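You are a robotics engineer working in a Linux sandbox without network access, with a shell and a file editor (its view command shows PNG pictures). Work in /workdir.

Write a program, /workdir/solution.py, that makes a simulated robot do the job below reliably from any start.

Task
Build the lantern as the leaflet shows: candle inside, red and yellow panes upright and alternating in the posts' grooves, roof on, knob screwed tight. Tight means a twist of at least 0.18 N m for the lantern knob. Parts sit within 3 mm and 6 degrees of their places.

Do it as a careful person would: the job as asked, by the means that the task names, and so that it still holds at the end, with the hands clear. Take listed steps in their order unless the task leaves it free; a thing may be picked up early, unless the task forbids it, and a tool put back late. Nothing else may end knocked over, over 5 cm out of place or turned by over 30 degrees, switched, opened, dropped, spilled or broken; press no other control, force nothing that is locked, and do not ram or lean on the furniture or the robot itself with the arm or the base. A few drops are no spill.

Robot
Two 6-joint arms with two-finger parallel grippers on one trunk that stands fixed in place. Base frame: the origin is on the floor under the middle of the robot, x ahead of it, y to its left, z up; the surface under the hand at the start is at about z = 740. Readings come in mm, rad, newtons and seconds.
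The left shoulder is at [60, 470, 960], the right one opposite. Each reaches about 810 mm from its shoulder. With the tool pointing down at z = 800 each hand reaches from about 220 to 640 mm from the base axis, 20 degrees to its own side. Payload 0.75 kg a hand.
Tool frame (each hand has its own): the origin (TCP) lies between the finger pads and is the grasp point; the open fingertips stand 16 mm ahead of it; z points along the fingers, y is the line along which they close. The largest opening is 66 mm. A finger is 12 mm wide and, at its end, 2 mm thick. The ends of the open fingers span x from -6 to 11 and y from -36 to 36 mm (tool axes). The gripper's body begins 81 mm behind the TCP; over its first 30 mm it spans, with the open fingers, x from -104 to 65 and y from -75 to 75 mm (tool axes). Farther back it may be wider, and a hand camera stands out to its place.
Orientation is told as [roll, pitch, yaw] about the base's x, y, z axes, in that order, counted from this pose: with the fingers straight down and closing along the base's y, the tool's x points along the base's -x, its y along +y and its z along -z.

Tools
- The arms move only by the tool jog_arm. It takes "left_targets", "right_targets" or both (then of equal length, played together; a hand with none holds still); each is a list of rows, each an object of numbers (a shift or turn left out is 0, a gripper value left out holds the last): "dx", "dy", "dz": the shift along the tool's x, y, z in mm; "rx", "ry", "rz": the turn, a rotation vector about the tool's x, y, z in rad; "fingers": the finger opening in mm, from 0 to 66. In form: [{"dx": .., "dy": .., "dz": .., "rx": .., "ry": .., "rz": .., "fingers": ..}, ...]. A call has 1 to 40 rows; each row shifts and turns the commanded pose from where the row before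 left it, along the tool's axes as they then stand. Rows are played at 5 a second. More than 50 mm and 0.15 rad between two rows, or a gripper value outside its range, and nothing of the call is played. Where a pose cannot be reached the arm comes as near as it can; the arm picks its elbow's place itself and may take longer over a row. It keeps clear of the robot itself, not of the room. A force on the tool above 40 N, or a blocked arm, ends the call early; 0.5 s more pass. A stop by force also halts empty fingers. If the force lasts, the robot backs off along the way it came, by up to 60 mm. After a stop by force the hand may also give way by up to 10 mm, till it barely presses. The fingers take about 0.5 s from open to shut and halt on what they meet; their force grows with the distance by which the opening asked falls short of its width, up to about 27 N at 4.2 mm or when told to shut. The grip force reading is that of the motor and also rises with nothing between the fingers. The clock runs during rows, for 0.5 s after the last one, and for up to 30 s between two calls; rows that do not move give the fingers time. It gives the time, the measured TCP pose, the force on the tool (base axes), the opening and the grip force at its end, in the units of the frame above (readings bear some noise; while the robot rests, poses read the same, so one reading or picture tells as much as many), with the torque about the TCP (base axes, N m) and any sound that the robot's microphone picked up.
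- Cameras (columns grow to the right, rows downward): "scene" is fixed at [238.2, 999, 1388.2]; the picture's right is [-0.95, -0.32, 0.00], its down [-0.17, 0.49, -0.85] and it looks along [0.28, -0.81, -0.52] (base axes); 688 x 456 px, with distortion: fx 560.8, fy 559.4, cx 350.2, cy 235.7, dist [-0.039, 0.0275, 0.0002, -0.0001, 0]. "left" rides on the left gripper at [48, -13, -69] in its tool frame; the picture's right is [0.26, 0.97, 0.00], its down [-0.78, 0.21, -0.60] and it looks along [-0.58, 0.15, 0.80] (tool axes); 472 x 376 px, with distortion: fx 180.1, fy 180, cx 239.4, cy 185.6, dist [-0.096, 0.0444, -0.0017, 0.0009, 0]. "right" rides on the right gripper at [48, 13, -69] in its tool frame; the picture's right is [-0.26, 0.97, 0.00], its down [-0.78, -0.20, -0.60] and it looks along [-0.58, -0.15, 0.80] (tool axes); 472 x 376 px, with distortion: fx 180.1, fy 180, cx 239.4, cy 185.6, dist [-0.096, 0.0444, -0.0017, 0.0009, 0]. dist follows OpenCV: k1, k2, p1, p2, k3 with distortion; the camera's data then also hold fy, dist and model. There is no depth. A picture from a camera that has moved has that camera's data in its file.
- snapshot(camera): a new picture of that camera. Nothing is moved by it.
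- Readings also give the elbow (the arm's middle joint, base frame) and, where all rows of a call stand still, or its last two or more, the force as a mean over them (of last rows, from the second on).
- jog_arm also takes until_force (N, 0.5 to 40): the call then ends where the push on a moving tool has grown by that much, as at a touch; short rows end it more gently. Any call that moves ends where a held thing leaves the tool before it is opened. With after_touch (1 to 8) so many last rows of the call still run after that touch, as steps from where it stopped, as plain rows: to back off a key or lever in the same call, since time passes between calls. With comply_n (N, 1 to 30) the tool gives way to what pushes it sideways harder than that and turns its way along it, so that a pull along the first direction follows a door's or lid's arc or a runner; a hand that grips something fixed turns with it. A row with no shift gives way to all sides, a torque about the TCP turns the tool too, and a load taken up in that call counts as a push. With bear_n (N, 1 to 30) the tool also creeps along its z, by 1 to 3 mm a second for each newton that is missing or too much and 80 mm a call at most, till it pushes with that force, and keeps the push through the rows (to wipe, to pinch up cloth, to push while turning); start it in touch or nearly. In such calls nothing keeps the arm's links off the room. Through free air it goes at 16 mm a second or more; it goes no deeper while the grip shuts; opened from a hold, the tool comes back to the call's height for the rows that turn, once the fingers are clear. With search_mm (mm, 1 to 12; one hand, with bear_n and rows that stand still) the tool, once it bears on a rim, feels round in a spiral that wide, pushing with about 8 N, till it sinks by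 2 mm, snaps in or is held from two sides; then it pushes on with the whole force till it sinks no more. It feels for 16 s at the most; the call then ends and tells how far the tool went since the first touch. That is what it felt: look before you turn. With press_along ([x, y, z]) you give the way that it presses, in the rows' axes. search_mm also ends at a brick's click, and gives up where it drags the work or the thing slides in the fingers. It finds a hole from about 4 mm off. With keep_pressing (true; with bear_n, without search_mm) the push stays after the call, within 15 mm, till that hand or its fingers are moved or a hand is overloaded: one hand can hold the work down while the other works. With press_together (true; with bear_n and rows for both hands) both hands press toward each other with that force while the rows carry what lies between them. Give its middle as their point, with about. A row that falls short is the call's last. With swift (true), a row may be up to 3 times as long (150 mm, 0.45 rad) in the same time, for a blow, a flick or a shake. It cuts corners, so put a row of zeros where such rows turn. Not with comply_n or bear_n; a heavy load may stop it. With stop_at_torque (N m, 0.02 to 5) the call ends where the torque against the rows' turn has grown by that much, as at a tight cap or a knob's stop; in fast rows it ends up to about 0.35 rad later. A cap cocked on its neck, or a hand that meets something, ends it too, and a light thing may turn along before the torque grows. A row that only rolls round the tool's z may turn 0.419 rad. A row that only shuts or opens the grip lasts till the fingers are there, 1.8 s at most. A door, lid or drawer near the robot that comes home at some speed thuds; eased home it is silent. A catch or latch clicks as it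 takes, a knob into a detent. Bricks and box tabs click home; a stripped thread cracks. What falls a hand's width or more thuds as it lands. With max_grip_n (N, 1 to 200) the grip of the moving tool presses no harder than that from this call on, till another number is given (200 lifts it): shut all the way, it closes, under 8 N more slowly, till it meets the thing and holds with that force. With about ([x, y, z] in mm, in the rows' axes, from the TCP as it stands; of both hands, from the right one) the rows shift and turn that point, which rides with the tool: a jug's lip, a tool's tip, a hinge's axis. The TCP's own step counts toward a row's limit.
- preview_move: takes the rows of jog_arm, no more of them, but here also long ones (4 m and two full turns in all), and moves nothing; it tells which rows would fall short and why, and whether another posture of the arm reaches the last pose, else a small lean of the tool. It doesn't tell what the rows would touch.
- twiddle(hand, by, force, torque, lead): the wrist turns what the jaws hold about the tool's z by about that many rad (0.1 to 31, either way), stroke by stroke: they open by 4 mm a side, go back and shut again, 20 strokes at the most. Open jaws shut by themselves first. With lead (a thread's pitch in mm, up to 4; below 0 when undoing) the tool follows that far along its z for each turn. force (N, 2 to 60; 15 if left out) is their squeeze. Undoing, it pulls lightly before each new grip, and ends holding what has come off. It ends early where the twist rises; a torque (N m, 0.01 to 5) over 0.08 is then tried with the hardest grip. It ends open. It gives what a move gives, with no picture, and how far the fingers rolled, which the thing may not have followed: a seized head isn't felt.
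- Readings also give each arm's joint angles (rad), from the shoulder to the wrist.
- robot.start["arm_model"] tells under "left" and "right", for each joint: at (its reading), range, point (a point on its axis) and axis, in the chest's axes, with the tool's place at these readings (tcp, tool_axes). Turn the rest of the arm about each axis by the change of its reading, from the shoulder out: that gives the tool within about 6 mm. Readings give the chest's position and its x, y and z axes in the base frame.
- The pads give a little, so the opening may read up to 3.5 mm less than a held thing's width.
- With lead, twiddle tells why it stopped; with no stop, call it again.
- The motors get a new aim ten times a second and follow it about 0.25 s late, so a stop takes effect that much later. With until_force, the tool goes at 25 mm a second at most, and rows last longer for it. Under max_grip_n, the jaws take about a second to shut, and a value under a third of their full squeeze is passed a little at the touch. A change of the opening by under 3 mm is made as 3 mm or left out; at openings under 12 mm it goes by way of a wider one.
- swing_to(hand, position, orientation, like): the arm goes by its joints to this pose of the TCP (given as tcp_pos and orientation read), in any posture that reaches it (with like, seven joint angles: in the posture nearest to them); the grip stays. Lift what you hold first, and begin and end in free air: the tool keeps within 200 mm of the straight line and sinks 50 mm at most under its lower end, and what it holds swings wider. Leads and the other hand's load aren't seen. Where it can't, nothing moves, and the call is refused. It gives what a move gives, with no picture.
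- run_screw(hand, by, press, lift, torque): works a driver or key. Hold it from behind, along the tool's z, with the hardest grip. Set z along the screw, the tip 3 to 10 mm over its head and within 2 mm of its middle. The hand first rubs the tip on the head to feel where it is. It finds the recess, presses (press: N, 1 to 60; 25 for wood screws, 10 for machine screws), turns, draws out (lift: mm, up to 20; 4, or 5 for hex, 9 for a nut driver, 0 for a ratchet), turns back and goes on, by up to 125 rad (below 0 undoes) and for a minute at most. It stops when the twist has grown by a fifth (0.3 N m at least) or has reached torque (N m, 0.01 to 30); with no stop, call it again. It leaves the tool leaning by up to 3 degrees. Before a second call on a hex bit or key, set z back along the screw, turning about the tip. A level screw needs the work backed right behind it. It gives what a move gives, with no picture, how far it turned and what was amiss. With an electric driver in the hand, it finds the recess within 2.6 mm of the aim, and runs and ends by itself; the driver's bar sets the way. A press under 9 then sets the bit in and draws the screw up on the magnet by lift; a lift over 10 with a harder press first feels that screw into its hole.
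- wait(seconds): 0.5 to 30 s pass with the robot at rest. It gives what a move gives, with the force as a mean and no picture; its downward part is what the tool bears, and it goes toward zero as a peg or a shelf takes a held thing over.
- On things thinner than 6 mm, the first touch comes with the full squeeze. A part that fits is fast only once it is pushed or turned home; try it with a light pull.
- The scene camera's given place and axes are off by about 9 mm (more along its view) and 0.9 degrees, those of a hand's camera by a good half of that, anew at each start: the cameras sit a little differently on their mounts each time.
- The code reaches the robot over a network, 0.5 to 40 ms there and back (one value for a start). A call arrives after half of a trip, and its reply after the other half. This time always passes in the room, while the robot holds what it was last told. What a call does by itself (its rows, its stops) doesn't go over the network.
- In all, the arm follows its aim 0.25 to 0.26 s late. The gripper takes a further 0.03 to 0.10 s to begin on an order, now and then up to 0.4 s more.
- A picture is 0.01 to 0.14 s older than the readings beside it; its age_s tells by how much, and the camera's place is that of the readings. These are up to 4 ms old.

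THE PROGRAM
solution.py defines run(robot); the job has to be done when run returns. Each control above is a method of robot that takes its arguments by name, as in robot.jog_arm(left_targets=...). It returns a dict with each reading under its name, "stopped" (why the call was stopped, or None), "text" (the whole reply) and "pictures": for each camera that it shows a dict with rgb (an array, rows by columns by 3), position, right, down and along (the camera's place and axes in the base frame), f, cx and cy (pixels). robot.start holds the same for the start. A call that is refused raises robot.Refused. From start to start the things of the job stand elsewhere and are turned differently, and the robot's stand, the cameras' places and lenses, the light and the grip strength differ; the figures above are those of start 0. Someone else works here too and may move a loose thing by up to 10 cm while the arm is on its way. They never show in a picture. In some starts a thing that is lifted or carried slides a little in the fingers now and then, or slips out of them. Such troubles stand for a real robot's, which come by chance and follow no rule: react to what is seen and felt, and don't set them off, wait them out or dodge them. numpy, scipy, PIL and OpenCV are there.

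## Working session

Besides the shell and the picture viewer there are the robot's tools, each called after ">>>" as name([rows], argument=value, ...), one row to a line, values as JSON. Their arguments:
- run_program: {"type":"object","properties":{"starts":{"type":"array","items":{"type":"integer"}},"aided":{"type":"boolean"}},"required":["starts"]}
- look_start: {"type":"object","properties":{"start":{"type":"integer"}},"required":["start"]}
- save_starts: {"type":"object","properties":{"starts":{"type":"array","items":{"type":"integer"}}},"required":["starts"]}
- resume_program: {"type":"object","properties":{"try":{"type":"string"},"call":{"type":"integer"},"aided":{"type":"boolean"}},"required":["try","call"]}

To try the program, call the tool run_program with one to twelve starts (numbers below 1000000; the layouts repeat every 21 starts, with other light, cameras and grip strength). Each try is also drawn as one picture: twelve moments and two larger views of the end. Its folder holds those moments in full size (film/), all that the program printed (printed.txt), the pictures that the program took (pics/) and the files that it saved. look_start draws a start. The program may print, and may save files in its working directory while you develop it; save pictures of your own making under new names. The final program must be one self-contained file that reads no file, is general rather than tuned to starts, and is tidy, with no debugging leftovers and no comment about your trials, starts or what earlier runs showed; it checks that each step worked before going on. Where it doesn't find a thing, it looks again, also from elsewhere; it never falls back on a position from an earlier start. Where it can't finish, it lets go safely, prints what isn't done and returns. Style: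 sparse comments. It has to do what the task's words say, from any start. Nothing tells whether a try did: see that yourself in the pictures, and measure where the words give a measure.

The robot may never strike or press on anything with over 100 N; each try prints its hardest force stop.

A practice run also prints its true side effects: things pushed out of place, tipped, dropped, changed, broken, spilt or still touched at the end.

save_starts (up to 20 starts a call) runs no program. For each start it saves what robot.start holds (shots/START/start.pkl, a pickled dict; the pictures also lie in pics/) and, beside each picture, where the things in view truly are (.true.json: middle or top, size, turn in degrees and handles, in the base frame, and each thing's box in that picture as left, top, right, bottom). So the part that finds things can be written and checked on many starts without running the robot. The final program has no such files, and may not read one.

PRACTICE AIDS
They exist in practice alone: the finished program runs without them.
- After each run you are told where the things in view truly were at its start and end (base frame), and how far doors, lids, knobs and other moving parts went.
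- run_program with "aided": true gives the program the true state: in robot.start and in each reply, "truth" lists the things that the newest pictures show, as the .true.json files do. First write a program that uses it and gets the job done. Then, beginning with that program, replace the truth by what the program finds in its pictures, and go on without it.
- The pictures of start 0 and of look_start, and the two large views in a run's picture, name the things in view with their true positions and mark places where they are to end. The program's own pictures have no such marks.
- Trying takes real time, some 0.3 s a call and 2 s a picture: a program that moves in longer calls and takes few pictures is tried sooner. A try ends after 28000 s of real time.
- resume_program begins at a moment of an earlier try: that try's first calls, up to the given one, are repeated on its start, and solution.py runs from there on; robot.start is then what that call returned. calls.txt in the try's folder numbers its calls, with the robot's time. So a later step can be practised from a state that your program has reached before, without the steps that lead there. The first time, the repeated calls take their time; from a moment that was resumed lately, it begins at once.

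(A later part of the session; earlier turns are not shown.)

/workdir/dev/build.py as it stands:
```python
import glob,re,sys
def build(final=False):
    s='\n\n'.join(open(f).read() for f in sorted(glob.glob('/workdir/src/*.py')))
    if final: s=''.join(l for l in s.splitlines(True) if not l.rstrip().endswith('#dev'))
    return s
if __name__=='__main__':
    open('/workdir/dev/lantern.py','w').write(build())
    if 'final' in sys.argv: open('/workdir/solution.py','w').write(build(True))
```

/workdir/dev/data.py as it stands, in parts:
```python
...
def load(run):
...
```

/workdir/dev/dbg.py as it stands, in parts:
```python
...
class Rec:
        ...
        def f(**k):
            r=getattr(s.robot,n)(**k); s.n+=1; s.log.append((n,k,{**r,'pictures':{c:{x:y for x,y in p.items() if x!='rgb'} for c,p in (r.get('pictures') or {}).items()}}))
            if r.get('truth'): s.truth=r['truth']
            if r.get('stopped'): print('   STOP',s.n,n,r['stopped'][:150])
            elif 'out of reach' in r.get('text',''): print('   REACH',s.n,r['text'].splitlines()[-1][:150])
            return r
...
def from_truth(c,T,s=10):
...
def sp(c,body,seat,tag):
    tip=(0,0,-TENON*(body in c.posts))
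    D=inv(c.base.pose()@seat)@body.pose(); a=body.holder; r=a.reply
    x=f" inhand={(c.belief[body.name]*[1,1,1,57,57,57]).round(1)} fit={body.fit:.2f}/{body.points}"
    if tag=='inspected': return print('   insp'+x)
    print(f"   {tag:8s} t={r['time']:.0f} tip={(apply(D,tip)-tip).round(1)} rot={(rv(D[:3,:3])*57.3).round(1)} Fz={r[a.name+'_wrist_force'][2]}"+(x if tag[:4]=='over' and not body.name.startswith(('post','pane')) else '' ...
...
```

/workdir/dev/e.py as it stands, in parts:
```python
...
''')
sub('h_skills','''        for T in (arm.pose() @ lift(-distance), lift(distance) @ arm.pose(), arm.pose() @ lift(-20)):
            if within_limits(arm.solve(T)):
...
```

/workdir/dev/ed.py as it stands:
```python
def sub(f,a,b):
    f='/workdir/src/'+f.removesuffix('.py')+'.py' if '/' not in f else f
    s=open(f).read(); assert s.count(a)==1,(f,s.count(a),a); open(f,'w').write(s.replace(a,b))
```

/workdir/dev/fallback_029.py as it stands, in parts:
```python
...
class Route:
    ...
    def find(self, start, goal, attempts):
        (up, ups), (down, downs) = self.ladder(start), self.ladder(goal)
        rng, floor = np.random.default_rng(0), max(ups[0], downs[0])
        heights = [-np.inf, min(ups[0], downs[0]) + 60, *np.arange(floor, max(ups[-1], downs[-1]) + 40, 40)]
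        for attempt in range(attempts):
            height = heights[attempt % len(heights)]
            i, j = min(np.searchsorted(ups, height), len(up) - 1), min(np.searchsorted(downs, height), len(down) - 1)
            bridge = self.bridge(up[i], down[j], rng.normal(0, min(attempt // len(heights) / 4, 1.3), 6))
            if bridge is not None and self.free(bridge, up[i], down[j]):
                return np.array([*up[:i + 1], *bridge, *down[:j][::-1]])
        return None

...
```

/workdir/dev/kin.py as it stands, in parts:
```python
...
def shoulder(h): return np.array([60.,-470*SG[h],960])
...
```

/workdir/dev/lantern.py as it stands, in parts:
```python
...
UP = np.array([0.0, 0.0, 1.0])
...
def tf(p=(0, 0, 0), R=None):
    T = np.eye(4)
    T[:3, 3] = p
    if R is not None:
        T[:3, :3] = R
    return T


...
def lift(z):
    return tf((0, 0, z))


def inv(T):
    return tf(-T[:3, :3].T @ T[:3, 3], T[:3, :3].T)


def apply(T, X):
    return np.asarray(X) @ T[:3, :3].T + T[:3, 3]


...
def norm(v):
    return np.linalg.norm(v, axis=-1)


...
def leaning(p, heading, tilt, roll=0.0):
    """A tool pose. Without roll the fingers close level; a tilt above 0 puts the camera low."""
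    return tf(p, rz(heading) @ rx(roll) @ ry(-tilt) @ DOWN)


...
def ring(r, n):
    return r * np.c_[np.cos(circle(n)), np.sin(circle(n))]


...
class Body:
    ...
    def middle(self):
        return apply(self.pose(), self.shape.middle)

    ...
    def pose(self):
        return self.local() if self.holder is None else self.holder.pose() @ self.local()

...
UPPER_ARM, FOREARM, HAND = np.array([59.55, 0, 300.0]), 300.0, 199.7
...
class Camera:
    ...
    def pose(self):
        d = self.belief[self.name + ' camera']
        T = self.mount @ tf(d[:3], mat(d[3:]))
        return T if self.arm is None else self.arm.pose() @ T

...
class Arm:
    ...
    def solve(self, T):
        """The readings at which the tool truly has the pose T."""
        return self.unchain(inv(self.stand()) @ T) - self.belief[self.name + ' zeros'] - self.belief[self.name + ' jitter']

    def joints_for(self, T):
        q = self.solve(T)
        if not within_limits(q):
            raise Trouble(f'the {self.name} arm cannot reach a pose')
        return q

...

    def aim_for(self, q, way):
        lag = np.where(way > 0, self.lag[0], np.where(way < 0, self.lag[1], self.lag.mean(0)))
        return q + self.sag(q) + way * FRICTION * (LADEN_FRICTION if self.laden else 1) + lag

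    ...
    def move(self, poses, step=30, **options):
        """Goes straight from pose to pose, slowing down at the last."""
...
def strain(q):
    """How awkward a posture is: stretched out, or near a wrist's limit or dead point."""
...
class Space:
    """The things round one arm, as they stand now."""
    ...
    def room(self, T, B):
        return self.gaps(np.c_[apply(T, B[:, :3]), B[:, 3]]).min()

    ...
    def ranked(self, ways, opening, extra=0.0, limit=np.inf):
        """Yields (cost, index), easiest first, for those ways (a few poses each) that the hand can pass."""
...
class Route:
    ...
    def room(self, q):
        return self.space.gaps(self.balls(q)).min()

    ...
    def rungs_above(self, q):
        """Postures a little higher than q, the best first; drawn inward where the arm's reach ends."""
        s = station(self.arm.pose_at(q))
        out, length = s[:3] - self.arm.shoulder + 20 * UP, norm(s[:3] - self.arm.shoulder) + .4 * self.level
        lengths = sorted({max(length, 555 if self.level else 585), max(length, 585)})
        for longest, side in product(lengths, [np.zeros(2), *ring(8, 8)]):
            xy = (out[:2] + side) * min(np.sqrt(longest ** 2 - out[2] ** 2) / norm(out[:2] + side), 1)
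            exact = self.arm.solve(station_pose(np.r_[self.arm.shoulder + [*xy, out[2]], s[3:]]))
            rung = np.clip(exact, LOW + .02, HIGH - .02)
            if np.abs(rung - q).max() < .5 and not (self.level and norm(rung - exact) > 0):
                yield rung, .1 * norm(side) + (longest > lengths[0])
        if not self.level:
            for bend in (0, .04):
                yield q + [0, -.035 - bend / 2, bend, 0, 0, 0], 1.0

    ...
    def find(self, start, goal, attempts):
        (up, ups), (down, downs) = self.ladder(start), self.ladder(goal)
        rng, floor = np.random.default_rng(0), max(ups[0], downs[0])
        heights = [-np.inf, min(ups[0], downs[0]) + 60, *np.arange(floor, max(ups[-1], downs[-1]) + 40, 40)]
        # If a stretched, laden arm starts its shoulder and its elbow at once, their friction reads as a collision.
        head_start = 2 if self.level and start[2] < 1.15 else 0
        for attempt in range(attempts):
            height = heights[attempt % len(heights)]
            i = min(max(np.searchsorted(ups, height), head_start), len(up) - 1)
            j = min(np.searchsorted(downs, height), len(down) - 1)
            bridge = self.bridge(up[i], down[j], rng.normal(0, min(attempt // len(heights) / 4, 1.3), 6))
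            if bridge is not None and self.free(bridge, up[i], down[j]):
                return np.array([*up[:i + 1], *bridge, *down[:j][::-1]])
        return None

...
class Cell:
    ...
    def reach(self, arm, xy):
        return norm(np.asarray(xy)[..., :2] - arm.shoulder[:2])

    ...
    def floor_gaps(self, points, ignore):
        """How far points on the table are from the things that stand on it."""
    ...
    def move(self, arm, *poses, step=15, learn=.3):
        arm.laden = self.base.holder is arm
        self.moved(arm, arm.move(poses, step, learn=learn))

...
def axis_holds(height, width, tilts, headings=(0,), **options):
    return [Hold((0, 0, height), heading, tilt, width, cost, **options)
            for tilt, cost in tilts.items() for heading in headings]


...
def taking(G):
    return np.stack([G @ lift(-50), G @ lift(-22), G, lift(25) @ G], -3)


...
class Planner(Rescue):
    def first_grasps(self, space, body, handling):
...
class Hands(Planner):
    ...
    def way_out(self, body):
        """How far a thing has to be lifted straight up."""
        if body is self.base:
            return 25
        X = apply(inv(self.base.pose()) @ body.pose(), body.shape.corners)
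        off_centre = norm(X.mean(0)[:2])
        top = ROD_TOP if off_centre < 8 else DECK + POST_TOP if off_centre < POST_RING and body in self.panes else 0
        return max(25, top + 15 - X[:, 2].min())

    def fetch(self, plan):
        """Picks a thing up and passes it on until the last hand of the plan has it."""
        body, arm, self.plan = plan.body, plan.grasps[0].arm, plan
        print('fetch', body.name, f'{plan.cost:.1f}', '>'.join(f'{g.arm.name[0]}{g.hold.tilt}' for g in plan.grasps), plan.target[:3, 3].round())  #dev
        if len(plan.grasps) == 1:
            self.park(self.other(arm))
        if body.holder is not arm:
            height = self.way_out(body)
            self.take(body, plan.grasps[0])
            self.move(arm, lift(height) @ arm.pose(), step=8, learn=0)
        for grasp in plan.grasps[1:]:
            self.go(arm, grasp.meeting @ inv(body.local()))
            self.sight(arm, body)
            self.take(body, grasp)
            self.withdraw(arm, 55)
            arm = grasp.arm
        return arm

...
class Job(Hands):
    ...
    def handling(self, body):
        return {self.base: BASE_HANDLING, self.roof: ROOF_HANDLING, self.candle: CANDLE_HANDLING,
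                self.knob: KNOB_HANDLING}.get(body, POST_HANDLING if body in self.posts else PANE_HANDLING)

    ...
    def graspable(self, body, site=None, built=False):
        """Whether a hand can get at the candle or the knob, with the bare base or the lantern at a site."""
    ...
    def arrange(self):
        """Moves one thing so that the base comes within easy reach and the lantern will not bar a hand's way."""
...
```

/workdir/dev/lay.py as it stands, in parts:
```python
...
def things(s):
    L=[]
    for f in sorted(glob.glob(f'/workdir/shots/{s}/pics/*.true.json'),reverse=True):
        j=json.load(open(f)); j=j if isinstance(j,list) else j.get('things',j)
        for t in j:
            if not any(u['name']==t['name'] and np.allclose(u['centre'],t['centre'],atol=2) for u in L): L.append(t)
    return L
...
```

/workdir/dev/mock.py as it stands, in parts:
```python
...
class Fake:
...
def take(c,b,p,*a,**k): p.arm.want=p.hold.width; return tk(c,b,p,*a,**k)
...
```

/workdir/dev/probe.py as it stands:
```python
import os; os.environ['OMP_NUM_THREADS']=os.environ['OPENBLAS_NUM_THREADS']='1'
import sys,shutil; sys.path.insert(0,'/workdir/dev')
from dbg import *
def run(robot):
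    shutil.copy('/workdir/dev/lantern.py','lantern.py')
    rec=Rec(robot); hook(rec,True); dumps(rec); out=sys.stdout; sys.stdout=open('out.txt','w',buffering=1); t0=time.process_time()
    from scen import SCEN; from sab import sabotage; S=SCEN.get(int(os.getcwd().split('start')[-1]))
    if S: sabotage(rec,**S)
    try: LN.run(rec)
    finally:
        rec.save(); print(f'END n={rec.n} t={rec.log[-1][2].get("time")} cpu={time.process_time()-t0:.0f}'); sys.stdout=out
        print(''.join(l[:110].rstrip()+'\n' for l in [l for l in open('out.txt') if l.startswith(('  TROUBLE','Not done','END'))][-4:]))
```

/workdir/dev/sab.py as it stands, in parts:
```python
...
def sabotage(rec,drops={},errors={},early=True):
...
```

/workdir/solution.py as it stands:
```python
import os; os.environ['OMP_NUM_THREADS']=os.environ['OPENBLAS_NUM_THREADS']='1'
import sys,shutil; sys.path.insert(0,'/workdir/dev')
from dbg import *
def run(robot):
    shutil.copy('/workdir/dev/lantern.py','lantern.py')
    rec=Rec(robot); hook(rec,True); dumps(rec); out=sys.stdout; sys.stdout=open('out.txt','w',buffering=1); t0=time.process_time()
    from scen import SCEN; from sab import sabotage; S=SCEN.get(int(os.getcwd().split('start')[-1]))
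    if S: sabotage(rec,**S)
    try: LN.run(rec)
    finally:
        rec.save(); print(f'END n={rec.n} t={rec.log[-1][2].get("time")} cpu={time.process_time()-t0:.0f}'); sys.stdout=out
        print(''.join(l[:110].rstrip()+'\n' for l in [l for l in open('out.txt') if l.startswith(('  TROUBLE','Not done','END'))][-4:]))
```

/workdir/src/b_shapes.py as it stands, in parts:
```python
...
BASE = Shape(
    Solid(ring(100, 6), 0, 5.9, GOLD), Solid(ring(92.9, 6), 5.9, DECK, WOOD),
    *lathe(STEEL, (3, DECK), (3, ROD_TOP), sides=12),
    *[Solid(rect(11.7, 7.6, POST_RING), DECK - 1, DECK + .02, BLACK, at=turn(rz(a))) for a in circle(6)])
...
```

```bash
cd /workdir/dev && python3 - <<'EOF'
from ed import sub
sub('e_space','''        out, length = s[:3] - self.arm.shoulder + 20 * UP, norm(s[:3] - self.arm.shoulder) + .4 * self.level
        lengths = sorted({max(length, 555 if self.level else 585), max(length, 585)})
        for longest, side in product(lengths, [np.zeros(2), *ring(8, 8)]):
''','''        out, longest = s[:3] - self.arm.shoulder + 20 * UP, max(norm(s[:3] - self.arm.shoulder), 585)
        for side in [np.zeros(2), *ring(8, 8)]:
''')
sub('e_space','''yield rung, .1 * norm(side) + (longest > lengths[0])''','''yield rung, .1 * norm(side)''')
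sub('e_space','''        # If a stretched, laden arm starts its shoulder and its elbow at once, their friction reads as a collision.
        head_start = 2 if self.level and start[2] < 1.15 else 0
''','')
sub('e_space','''            i = min(max(np.searchsorted(ups, height), head_start), len(up) - 1)
            j = min(np.searchsorted(downs, height), len(down) - 1)
''','''            i, j = min(np.searchsorted(ups, height), len(up) - 1), min(np.searchsorted(downs, height), len(down) - 1)
''')
sub('d_arm','''    def aim_for(self, q, way):''','''    def overreach(self, T):
        """By how many mm the hand, at a tool pose or a stack of them, is too far out to lift the base with ease."""
        weight = T[..., :2, 3] - .75 * HAND * T[..., :2, 2]
        return np.maximum(norm(weight - self.shoulder[:2]) - 535, 0)

    def aim_for(self, q, way):''')
sub('h_skills','''        if body is self.base:
            return 25
        X = apply(inv(self.base.pose())''','''        X = apply(inv(self.base.pose())''')
sub('h_skills','''    def fetch(self, plan):''','''    def way_in(self, arm):
        """The free shift over the table that best brings the gripped base to where the arm can lift it."""
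        X, options = apply(self.base.pose(), BASE.points)[:, :2], []
        for way, length in product(ring(1, 24), range(0, 61, 10)):
            gaps = self.floor_gaps(X + np.linspace(0, length, 5)[:, None, None] * way, [self.base]).min(1)
            if gaps.min() >= min(gaps[0], 12):
                shift = tf((*length * way, 0))
                options.append((arm.overreach(shift @ arm.pose()) + length / 5, shift))
        print('site skim', arm.overreach(arm.pose()).round(), arm.overreach(min(options, key=first)[1] @ arm.pose()).round(), min(options, key=first)[1][:2, 3].round())  #dev
        return min(options, key=first)[1]

    def fetch(self, plan):''')
sub('h_skills','''            height = self.way_out(body)
            self.take(body, plan.grasps[0])
            self.move(arm, lift(height) @ arm.pose(), step=8, learn=0)
''','''            up = lift(22 if body is self.base else self.way_out(body))
            self.take(body, plan.grasps[0])
            shifts = [up, self.way_in(arm) @ up] if body is self.base else [up]
            self.move(arm, *shifts @ arm.pose(), step=8, learn=0)
''')
EOF
grep -n "^BASE" -A4 ../src/b_shapes.py; grep -n "self.points" ../src/*.py | head; python3 build.py; cat > mb.py <<'EOF'
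from mock import *
def arr(a):
    s,dx,dy=a
    c=Job(Fake(pickle.load(open(f'/workdir/shots/{s}/start.pkl','rb'))))
    T=[{**t,'centre':np.add(t['centre'],[dx,dy,0])} for t in lay.things(s)]; from_truth(c,T)
    for a in c.arms: a.q=a.joints_for(leaning((330,a.side*520,1050),0,0))
    out=io.StringIO(); res='ok'; t0=time.time()
    with contextlib.redirect_stdout(out):
        try:
            for n in range(8):
                c.arrange()
                if c.arranged: break
            else: res='LOOP'
        except Trouble as e: res=f'FAIL {e}'
    print(s,dx,dy,res,f'{time.time()-t0:.0f}s',' | '.join(l[:46] for l in out.getvalue().splitlines() if l.startswith(('site skim','fetch base'))),flush=True)
if __name__=='__main__':
    from multiprocessing import Pool
    S=[int(a) for a in sys.argv[1:]] or range(20)
    with Pool(2) as p: p.map(arr,[(s,dx,0) for s in S for dx in (0,30)],1)
EOF
python3 mb.py 0 6 7 8 9 12 13 16
```

```text
19:BASE = Shape(
20-    Solid(ring(100, 6), 0, 5.9, GOLD), Solid(ring(92.9, 6), 5.9, DECK, WOOD),
21-    *lathe(STEEL, (3, DECK), (3, ROD_TOP), sides=12),
22-    *[Solid(rect(11.7, 7.6, POST_RING), DECK - 1, DECK + .02, BLACK, at=turn(rz(a))) for a in circle(6)])
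23-ROOF = Shape(
../src/a_geom.py:186:        self.points = points[np.unique(np.round(points / 5), axis=0, return_index=True)[1]]
../src/c_vision.py:207:        self.fit, self.points, self.missing, self.tumbled = 0.0, 0, False, False
../src/c_vision.py:237:        return self.fit >= fit and self.points >= points
0 30 0 ok 3s fetch base 0.8 l-45 [420. 162. 740.] | site skim 47.0 0.0 [-43.  25.]
0 0 0 ok 3s fetch base 0.7 l-45 [430. 172. 740.] | site skim 19.0 0.0 [-17.  10.]
6 0 0 ok 4s fetch base 0.7 l-45 [477. 608. 740.] | site skim 31.0 1.0 [-26.  15.]
6 30 0 ok 4s fetch base 0.9 l-45 [487. 608. 740.] | site skim 34.0 0.0 [-28.  28.]
7 30 0 ok 3s fetch base 2.9 r40 [406. 125. 740.] | site skim 67.0 14.0 [-30. -52.]
7 0 0 ok 6s fetch base 1.7 r40 [386. 125. 740.] | site skim 41.0 1.0 [-35. -20.]
8 0 0 ok 2s fetch base 0.6 l-45 [419. 489. 740.] | site skim 42.0 2.0 [-28.  28.]
8 30 0 ok 3s fetch base 1.2 l-45 [449. 489. 740.] | site skim 65.0 18.0 [-16.  58.]
9 0 0 ok 4s fetch base 1.4 l-45 [536. 418. 740.] | site skim 63.0 3.0 [-42.  42.]
9 30 0 ok 3s fetch base 2.5 l-60 [546. 418. 740.] | site skim 82.0 22.0 [-42.  42.]
12 0 0 ok 2s fetch base 0.7 l-45 [460. 189. 740.] | site skim 41.0 1.0 [-35.  20.]
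13 0 0 ok 2s fetch base 0.7 l-45 [402.  56. 740.] | site skim 18.0 0.0 [-14.  14.]
13 30 0 ok 2s fetch base 0.7 l-45 [402.  46. 740.] | site skim 43.0 0.0 [-25.  43.]
16 0 0 ok 3s fetch base 0.6 l-30 [461. 212. 740.] | site skim 32.0 2.0 [-26.  15.]
16 30 0 ok 1s fetch base 0.7 l-45 [481. 222. 740.] | site skim 33.0 0.0 [-20.  35.]
12 30 0 FAIL a part is out of reach 12s 
```

```bash
cd /workdir/dev && python3 - <<'EOF'
from ed import sub
sub('g_plans','''            options = space.ranked(taking(G), hold.opening, np.where(slope > .45, np.inf, hold.cost + 6 * slope))
''','''            costs = hold.cost + 6 * slope + space.arm.overreach(G) / 25 * (body is self.base)
            options = space.ranked(taking(G), hold.opening, np.where(slope > .45, np.inf, costs))
''')
EOF
python3 build.py; sed -i 's/for dx in (0,30)/for dx in (0,15,30)/' mb.py; python3 mb.py 0 6 7 8 9 12 | sort -n; grep -h "lantern base\|the base" /dev/null; for s in 9 30 51 72; do ls -d ../runs/*_start$s | tail -1; done; python3 - <<'EOF'
import lay
for s in (9,12):
    print(s,[(t['name'][:12],t['centre'][:2]) for t in lay.things(s) if 'pane' not in t['name'] and 'post' not in t['name']])
EOF
```

```text
0 0 0 ok 3s fetch base 1.0 l-45 [430. 172. 740.] | site skim 1.0 1.0 [0. 0.]
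0 15 0 ok 3s fetch base 1.5 l-45 [415. 162. 740.] | site skim 13.0 0.0 [-5. 19.]
0 30 0 ok 4s fetch base 1.9 l-45 [420. 162. 740.] | site skim 24.0 0.0 [-15.  26.]
6 0 0 ok 4s fetch base 1.1 l-45 [477. 608. 740.] | site skim 7.0 0.0 [-3. 10.]
6 15 0 ok 4s fetch base 1.6 l-45 [482. 608. 740.] | site skim 19.0 0.0 [-14.  14.]
6 30 0 ok 4s fetch base 2.2 l-45 [487. 608. 740.] | site skim 32.0 2.0 [-26.  15.]
7 0 0 ok 4s fetch base 3.4 r40 [386. 125. 740.] | site skim 41.0 1.0 [-35. -20.]
7 15 0 ok 3s fetch base 4.0 r-45 [391. 125. 740.] | site skim 39.0 0.0 [-35. -20.]
7 30 0 ok 3s fetch base 5.6 r40 [406. 125. 740.] | site skim 67.0 14.0 [-30. -52.]
8 0 0 ok 2s fetch base 2.1 l-60 [419. 489. 740.] | site skim 20.0 0.0 [-17.  10.]
8 15 0 ok 3s fetch base 2.6 l-60 [434. 489. 740.] | site skim 34.0 0.0 [-28.  28.]
8 30 0 ok 2s fetch base 3.1 l-60 [449. 489. 740.] | site skim 47.0 9.0 [-28.  28.]
9 0 0 ok 3s fetch base 3.9 l-45 [536. 418. 740.] | site skim 63.0 3.0 [-42.  42.]
9 15 0 ok 2s fetch base 4.7 l-60 [541. 418. 740.] | site skim 72.0 12.0 [-42.  42.]
9 30 0 ok 4s fetch base 5.7 l-60 [546. 418. 740.] | site skim 82.0 22.0 [-42.  42.]
12 0 0 ok 2s fetch base 2.2 l-45 [460. 189. 740.] | site skim 31.0 1.0 [-26.  15.]
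12 15 0 FAIL a part is out of reach 9s 
12 30 0 FAIL a part is out of reach 8s 
../runs/027_start9
../runs/029_start30
../runs/033_start51
../runs/037_start72
9 [('lantern base', [578.0, -15.0]), ('battery cand', [721.0, -214.0]), ('lantern roof', [714.0, 258.0]), ('lantern knob', [646.0, -256.0])]
12 [('lantern base', [635.0, 112.0]), ('battery cand', [690.0, -76.0]), ('lantern roof', [677.0, 486.0]), ('lantern knob', [600.0, -83.0])]
```

```bash
cd /workdir/dev && cat > t12.py <<'EOF'
from mock import *
s,dx=12,15
for dx in (0,8,15):
    c=Job(Fake(pickle.load(open(f'/workdir/shots/{s}/start.pkl','rb'))))
    T=[{**t,'centre':np.add(t['centre'],[dx,0,0])} for t in lay.things(s)]; from_truth(c,T)
    for a in c.arms: a.q=a.joints_for(leaning((330,a.side*520,1050),0,0))
    print(dx,c.graspable(c.candle),c.graspable(c.knob),[round(c.reach(a,b.middle())) for b in (c.candle,c.knob) for a in c.arms])
    for b in (c.candle,c.knob): print([(p.grasps[0].arm.name[0],p.grasps[0].hold.tilt,round(p.cost,1)) for a in c.arms for p in c.first_grasps(Space(c,a,alone=True),b,c.handling(b))])
    try: c.arrange()
    except Trouble as e: print(e,[f.name for f in traceback.extract_tb(e.__traceback__)],traceback.extract_tb(e.__traceback__)[1].line)
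EOF
python3 t12.py; python3 - <<'EOF'
import glob,json,pickle,numpy as np
for s in (12,33,54):
    for d in sorted(glob.glob(f'/workdir/runs/*_start{s}'))[-1:]:
        print(d); import subprocess; print(subprocess.getoutput(f'head -8 {d}/out.txt | cut -c1-200; grep "fetch \(knob\|candle\)" {d}/out.txt'))
EOF
```

```text
0 True True [834, 743, 773, 664]
[('r', 54, np.float64(4.0)), ('r', -54, np.float64(4.6)), ('r', 60, np.float64(4.5)), ('r', -60, np.float64(5.0))]
[('r', 45, np.float64(6.3))]
site [460. 189.] cost 2.1 now inf []
fetch base 2.2 l-45 [460. 189. 740.]
site skim 31.0 1.0 [-26.  15.]
8 True False [840, 750, 779, 671]
[('r', -54, np.float64(6.5)), ('r', 60, np.float64(7.1)), ('r', -60, np.float64(8.3))]
[]
site [458. 189.] cost 2.3 now inf []
fetch base 2.4 l-45 [458. 189. 740.]
site skim 38.0 0.0 [-28.  28.]
15 False False [845, 756, 784, 676]
[]
[]
site [475. 189.] cost 32.7 now inf ['candle']
a part is out of reach ['<module>', 'arrange', 'shift', 'bring_within_reach'] return self.shift(self.set_aside(self.base, lambda: DONE if self.graspable(body) else None))
/workdir/runs/028_start12
    counts [10, 6, 7, 10]
    spot knob 0.87@[603. -65.] 0.70@[602. -65.] 0.57@[590. -85.]
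    spot knob 0.80@[603. -64.] 0.63@[603. -64.] 0.46@[588. -85.]
    spot candle 0.80@[685. -76.] 0.80@[685. -76.] 0.35@[903. 388.]
    spot candle 0.75@[685. -76.] 0.74@[686. -76.] 0.73@[686. -76.]
    redness [0.2  0.61 0.27 0.57 0.31 0.62]
    watch base:0.94/248 roof:0.99/188 candle:0.96/56 knob:1.00/34 post r:0.98/338 pane r:1.00/77 []
STEP arrange call 35
fetch candle 11.4 r54>l60 [458. 194. 769.]
fetch knob 7.0 r60 [ 613. -318.  754.]
fetch knob 7.0 r-128>l0 [455. 194. 934.]
/workdir/runs/036_start33
    watch base:0.95/126 roof:0.87/318 candle:0.91/28 knob:0.00/0 post r:0.98/313 pane r:0.00/0 []
STEP arrange call 1
site [459. 197.] cost 24.4 now 0.4 ['candle']
drag candle right [ 706. -138.  788.] [ 634. -267.  790.] [15. 55.  0.]
  TROUBLE 7 the right arm cannot reach a pose @arrange/shift/bring_within_reach/drag/move/move/joints_for
  TROUBLE 10 the right arm cannot reach a pose @recover/recover/withdraw/move/move/joints_for
  TROUBLE 12 the right arm cannot reach a pose @recover/recover/withdraw/move/move/joints_for
  TROUBLE 14 the right arm cannot reach a pose @recover/recover/withdraw/move/move/joints_for
/workdir/runs/037_start54
    counts [9, 6, 7, np.int64(9)]
    spot knob 0.91@[603. -65.] 0.90@[604. -65.] 0.71@[604. -66.]
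    spot knob 0.81@[605. -63.] 0.81@[604. -62.] 0.75@[604. -63.]
    spot candle 0.84@[687. -77.] 0.84@[687. -77.] 0.30@[ 364. -651.]
    spot candle 0.80@[688. -75.] 0.79@[688. -75.] 0.79@[688. -75.]
    redness [0.27 0.71 0.31 0.44 0.35 0.64]
    watch base:0.93/257 roof:0.90/171 candle:0.00/0 knob:0.00/0 post r:0.99/322 pane r:0.98/70 []
STEP arrange call 35
fetch candle 11.0 r54>l60 [459. 190. 769.]
fetch knob 8.5 r-60 [ 644. -317.  754.]
fetch knob 7.8 r-128>l0 [457. 190. 934.]<stdin>:4: SyntaxWarning: invalid escape sequence '\('
```

```bash
cd /workdir/dev && cat > t12.py <<'EOF'
from mock import *
s=12
for dx in (8,15,25):
    c=Job(Fake(pickle.load(open(f'/workdir/shots/{s}/start.pkl','rb'))))
    T=[{**t,'centre':np.add(t['centre'],[dx,0,0])} for t in lay.things(s)]; from_truth(c,T)
    for a in c.arms: a.q=a.joints_for(leaning((330,a.side*520,1050),0,0))
    a=c.right; sp=Space(c,a,alone=True); print(dx)
    for h in CANDLE_HANDLING.holds:
        if abs(h.tilt)<48: continue
        G=c.candle.pose()@CANDLE_HANDLING.spins@h.pose
        Q=a.solve(taking(G).reshape(-1,4,4)).reshape(-1,4,6); 
        if np.isnan(Q[:,2,1]).all(): print('  ',h.tilt,'nan'); continue
        k=np.nanargmin(Q[:,2,1]); 
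        print('  ',h.tilt,round(h.pose[2,3]),Q[k,2,1:5].round(2),'minpitch',Q[k,:,4].min().round(2),'minelb',Q[k,:,2].min().round(2),strain(Q[k]).round(1),'room',round(sp.room(G[k],HAND_BALLS),1))
print(c.robot.start['arm_model']['right']['range'])
EOF
python3 t12.py; grep -h "battery" ../runs/037_start54/printed.txt ../runs/033_start33/printed.txt | head -3; ls ../runs/037_start54
```

```text
8
   60 44 [1.19 0.84 0.09 0.07] minpitch 0.01 minelb 0.84 [inf inf inf inf] room -4.4
   72 42 [1.21 0.95 3.12 0.27] minpitch 0.25 minelb 0.95 [inf inf inf inf] room -22.9
   60 36 [1.21 0.82 0.1  0.06] minpitch 0.02 minelb 0.82 [inf inf inf inf] room -4.8
   72 34 [1.23 0.93 3.12 0.28] minpitch 0.26 minelb 0.93 [inf inf inf inf] room -23.3
   48 67 [1.23 0.54 0.01 0.52] minpitch 0.36 minelb 0.54 [1.3 1.5 inf inf] room 33.5
   -48 62 [1.21 0.62 0.01 0.48] minpitch 0.33 minelb 0.62 [inf inf inf inf] room 28.5
   54 67 [1.17 0.74 0.02 0.29] minpitch 0.15 minelb 0.74 [inf 4.7 5.7 2.6] room 17.3
   -54 61 [1.15 0.79 0.02 0.26] minpitch 0.12 minelb 0.79 [inf inf inf inf] room 11.8
   60 66 [1.14 0.86 0.06 0.09] minpitch 0.02 minelb 0.86 [inf inf inf inf] room -0.3
   -60 60 [1.14 0.89 0.09 0.07] minpitch 0.01 minelb 0.89 [inf inf inf inf] room -6.2
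   66 65 [1.14 0.94 3.07 0.09] minpitch 0.06 minelb 0.94 [inf inf inf inf] room -13.4
   -66 59 [1.14 0.96 3.08 0.11] minpitch 0.08 minelb 0.96 [inf inf inf inf] room -16.3
   72 64 [1.15 0.98 3.11 0.25] minpitch 0.22 minelb 0.98 [inf inf inf inf] room -21.8
   -72 58 [1.16 0.99 3.12 0.27] minpitch 0.24 minelb 0.99 [inf inf inf inf] room -24.0
15
   60 44 [1.22 0.77 0.11 0.1 ] minpitch 0.02 minelb 0.77 [inf inf inf inf] room -4.4
   72 42 [1.23 0.89 3.09 0.24] minpitch 0.22 minelb 0.89 [inf inf inf inf] room -22.9
   60 36 [1.24 0.76 0.12 0.1 ] minpitch 0.01 minelb 0.76 [inf inf inf inf] room -4.8
   72 34 [1.26 0.88 3.09 0.25] minpitch 0.23 minelb 0.88 [inf inf inf inf] room -23.3
   48 67 [1.3  0.4  0.02 0.6 ] minpitch 0.39 minelb 0.4 [1.2 2.1 inf inf] room 33.5
   -48 62 [1.26 0.52 0.02 0.53] minpitch 0.36 minelb 0.52 [inf inf inf inf] room 28.5
   54 67 [1.2  0.66 0.03 0.33] minpitch 0.17 minelb 0.66 [inf 3.9 inf 4.2] room 17.3
   -54 61 [1.19 0.71 0.04 0.3 ] minpitch 0.15 minelb 0.71 [inf inf inf inf] room 11.8
   60 66 [1.17 0.8  0.09 0.13] minpitch 0.03 minelb 0.8 [inf inf inf inf] room -0.3
   -60 60 [1.17 0.83 0.12 0.1 ] minpitch 0.02 minelb 0.83 [inf inf inf inf] room -6.2
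   66 65 [1.16 0.88 2.93 0.06] minpitch 0.03 minelb 0.88 [inf inf inf inf] room -13.4
   -66 59 [1.17 0.9  2.98 0.08] minpitch 0.05 minelb 0.9 [inf inf inf inf] room -16.3
   72 64 [1.18 0.93 3.08 0.22] minpitch 0.2 minelb 0.93 [inf inf inf inf] room -21.8
   -72 58 [1.19 0.94 3.09 0.24] minpitch 0.22 minelb 0.94 [inf inf inf inf] room -24.0
25
   60 44 [1.27 0.66 0.12 0.16] minpitch 0.04 minelb 0.66 [inf inf inf inf] room -4.4
   72 42 [1.27 0.81 3.03 0.2 ] minpitch 0.18 minelb 0.81 [inf inf inf inf] room -22.9
   60 36 [1.29 0.65 0.13 0.15] minpitch 0.05 minelb 0.65 [inf inf inf inf] room -4.8
   72 34 [1.3  0.79 3.03 0.2 ] minpitch 0.19 minelb 0.79 [inf inf inf inf] room -23.3
   48 nan
   -48 nan
   54 67 [1.27 0.52 0.04 0.4 ] minpitch 0.21 minelb 0.52 [4.8 3.1 inf inf] room 17.3
   -54 61 [1.25 0.59 0.05 0.36] minpitch 0.18 minelb 0.59 [inf inf inf inf] room 11.8
   60 66 [1.22 0.7  0.11 0.18] minpitch 0.02 minelb 0.7 [inf inf inf 8.2] room -0.3
   -60 60 [1.21 0.73 0.13 0.15] minpitch 0.03 minelb 0.73 [inf inf inf inf] room -6.2
   66 65 [1.21 0.79 2.04 0.02] minpitch 0.02 minelb 0.79 [inf inf inf inf] room -13.4
   -66 59 [1.21 0.82 2.58 0.04] minpitch 0.02 minelb 0.82 [inf inf inf inf] room -16.3
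   72 64 [1.22 0.85 3.02 0.18] minpitch 0.16 minelb 0.85 [inf inf inf inf] room -21.8
   -72 58 [1.22 0.86 3.03 0.2 ] minpitch 0.17 minelb 0.86 [inf inf inf inf] room -24.0
[[-3.05433, 3.05433], [-1.81514, 1.22173], [0.0, 0.0], [0.03491, 3.10669], [-3.05433, 3.05433], [-1.8326, 2.19911], [-3.05433, 3.05433]]
calls.txt
ck
film
film.png
lantern.py
log.pkl
out.txt
ov
pics
printed.txt
solution.py
```

```bash
cd /workdir/dev && python3 - <<'EOF'
from ed import sub
sub('e_space','(q < [2, 1.175, 2.75, 2.4, 2, 2.82])','(q < [2, 1.19, 2.75, 2.4, 2, 2.82])')
sub('g_plans','''for tilt in (0, 25, 42, 48, 54, 60, 66, 72) for sign in (1, -1)}), 72,''','''for tilt in (0, 25, 42, 48, 54, 60, 66, 72) for sign in (1, -1)})
    + axis_holds(58, 32, {56: 4, -56: 4}, short=3), 72,''')
EOF
python3 build.py; python3 mb.py 12 | sort -n; cat scen.py; sed -n 42,80p dbg.py
```

```text
12 0 0 ok 2s fetch base 2.2 l-45 [460. 189. 740.] | site skim 31.0 1.0 [-26.  15.]
12 15 0 ok 3s fetch base 2.6 l-45 [475. 189. 740.] | site skim 44.0 0.0 [-35.  35.]
12 30 0 FAIL a part is out of reach 9s 
SCEN={}
    ts=one('post'); c.post_rack.put(None,flat(*np.mean([t['centre'][:2] for t in ts],0),np.radians(ts[0]['yaw'])),sg)
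    for k,p in enumerate(c.posts): p.put(c.post_rack,tf((25*(1-2*(k//3)),55*(k%3-1),22.)),[.2,.2,0,.005,.005,.02])
    ts=one('pane'); c.pane_rack.put(None,flat(*np.mean([t['centre'][:2] for t in ts],0),np.radians(ts[0]['yaw']))@tf((0,2.8,0)),sg)
    for k,p in enumerate(c.panes): p.put(c.pane_rack,tf((93*(k%3-1),32*(2*(k//3)-1),8.),rx(.052)),[.4,.3,0,.01,.002,.005])
    for k,p in enumerate(c.panes): p.shape=PANES[RED if k%2 else YELLOW]
    X=np.vstack([apply(b.pose(),b.shape.corners) for b in c.bodies])[:,:2]; c.span=np.array([X.min(0),X.max(0)])
def _named():
    D={n:getattr(LN,n) for n in ('BASE','ROOF','CANDLE','KNOB','POST_RACK','PANE_RACK','POST')}
    D.update({f'pane{k}':v for k,v in enumerate(PANES.values())}); D.update({f'tip{k}':v for k,v in FINGERTIPS.items()})
    for n in dir(LN):
        if n.endswith('_HANDLING'): D.update({f'{n}{k}':h for k,h in enumerate(getattr(LN,n).holds)})
    return D
def dump(c,path,extra=None):
    ids={id(v):k for k,v in _named().items()}; ids[id(c.robot)]='robot'
    class P(pickle.Pickler):
        def persistent_id(s,o): return 'rgb' if isinstance(o,np.ndarray) and o.ndim==3 and o.shape[0]>300 else ids.get(id(o))
    with open(path,'wb') as f: P(f).dump((c,extra))
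def undump(path,robot=None):
    D=_named(); D['robot']=robot; D['rgb']=None
    class U(pickle.Unpickler):
        def persistent_load(s,k): return D[k]
    return U(open(path,'rb')).load()
def dumps(rec,d='ck'):
    os.makedirs(d,exist_ok=True); sg=Job.sight; ns=Job.next_step; rc=Job.recover
    def sight(c,arm,*b,**k): dump(c,f'{d}/s{rec.n+1}.pkl',(arm,b,k)); return sg(c,arm,*b,**k)
    def next_step(c): dump(c,f'{d}/c{rec.n}.pkl'); f=ns(c); print(f'STEP {f.__name__} call {rec.n}'); return f
    def recover(c): dump(c,f'{d}/r{rec.n}.pkl'); return rc(c)
    Job.sight=sight; Job.next_step=next_step; Job.recover=recover
def st(a,tag='',goal=None):
    r=a.reply; T=a.pose(); n=a.name
    e='' if goal is None else (inv(goal)@T)[:3,3].round(1)
    if tag=='shut': print(f"   {tag} n={a.robot.n} t={r['time']:.0f} err={e} w={a.opening}")
def tb(c,e):
    import traceback
    print('  TROUBLE',getattr(c.robot,'n',''),e,'@'+'/'.join(f.name for f in traceback.extract_tb(e.__traceback__)[1:]))
def sp(c,body,seat,tag):
    tip=(0,0,-TENON*(body in c.posts))
    D=inv(c.base.pose()@seat)@body.pose(); a=body.holder; r=a.reply
    x=f" inhand={(c.belief[body.name]*[1,1,1,57,57,57]).round(1)} fit={body.fit:.2f}/{body.points}"
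```

```bash
cd /workdir/dev && python3 - <<'EOF'
from ed import sub
sub('/workdir/dev/probe.py','''    if S: sabotage(rec,**S)
    try: LN.run(rec)
''','''    class Enough(Exception): pass
    def enough(c): raise Enough
    if S=='short': Job.mount_candle=enough
    elif S: sabotage(rec,**S)
    try: LN.run(rec)
    except Enough: pass
''')
EOF
echo "SCEN=dict.fromkeys((48,49,50,72,54,51),'short')" > scen.py; cp probe.py ../solution.py; python3 mock.py 7 12 | cut -c1-250
```

```text
7 ok cpu42 move660s | site [386. 125.] cost 3.9 now inf [] base:3.4/r40 site skim 41.0 1.0 [-35. -20.] site [386. 125.] cost -5.6 now 0.4 [] candle:1.4/r-48 pane:7.3/r-60>l22 knob:6.7/r-128>l0
12 FAIL mount_pane the left arm finds no free way @fit/fetch/take/go/go cpu44 move545s | site [460. 189.] cost 2.1 now inf [] base:2.2/l-45 site skim 31.0 1.0 [-26.  15.] site [460. 189.] cost -5.2 now 0.8 [] candle:10.9/r54>l60
```

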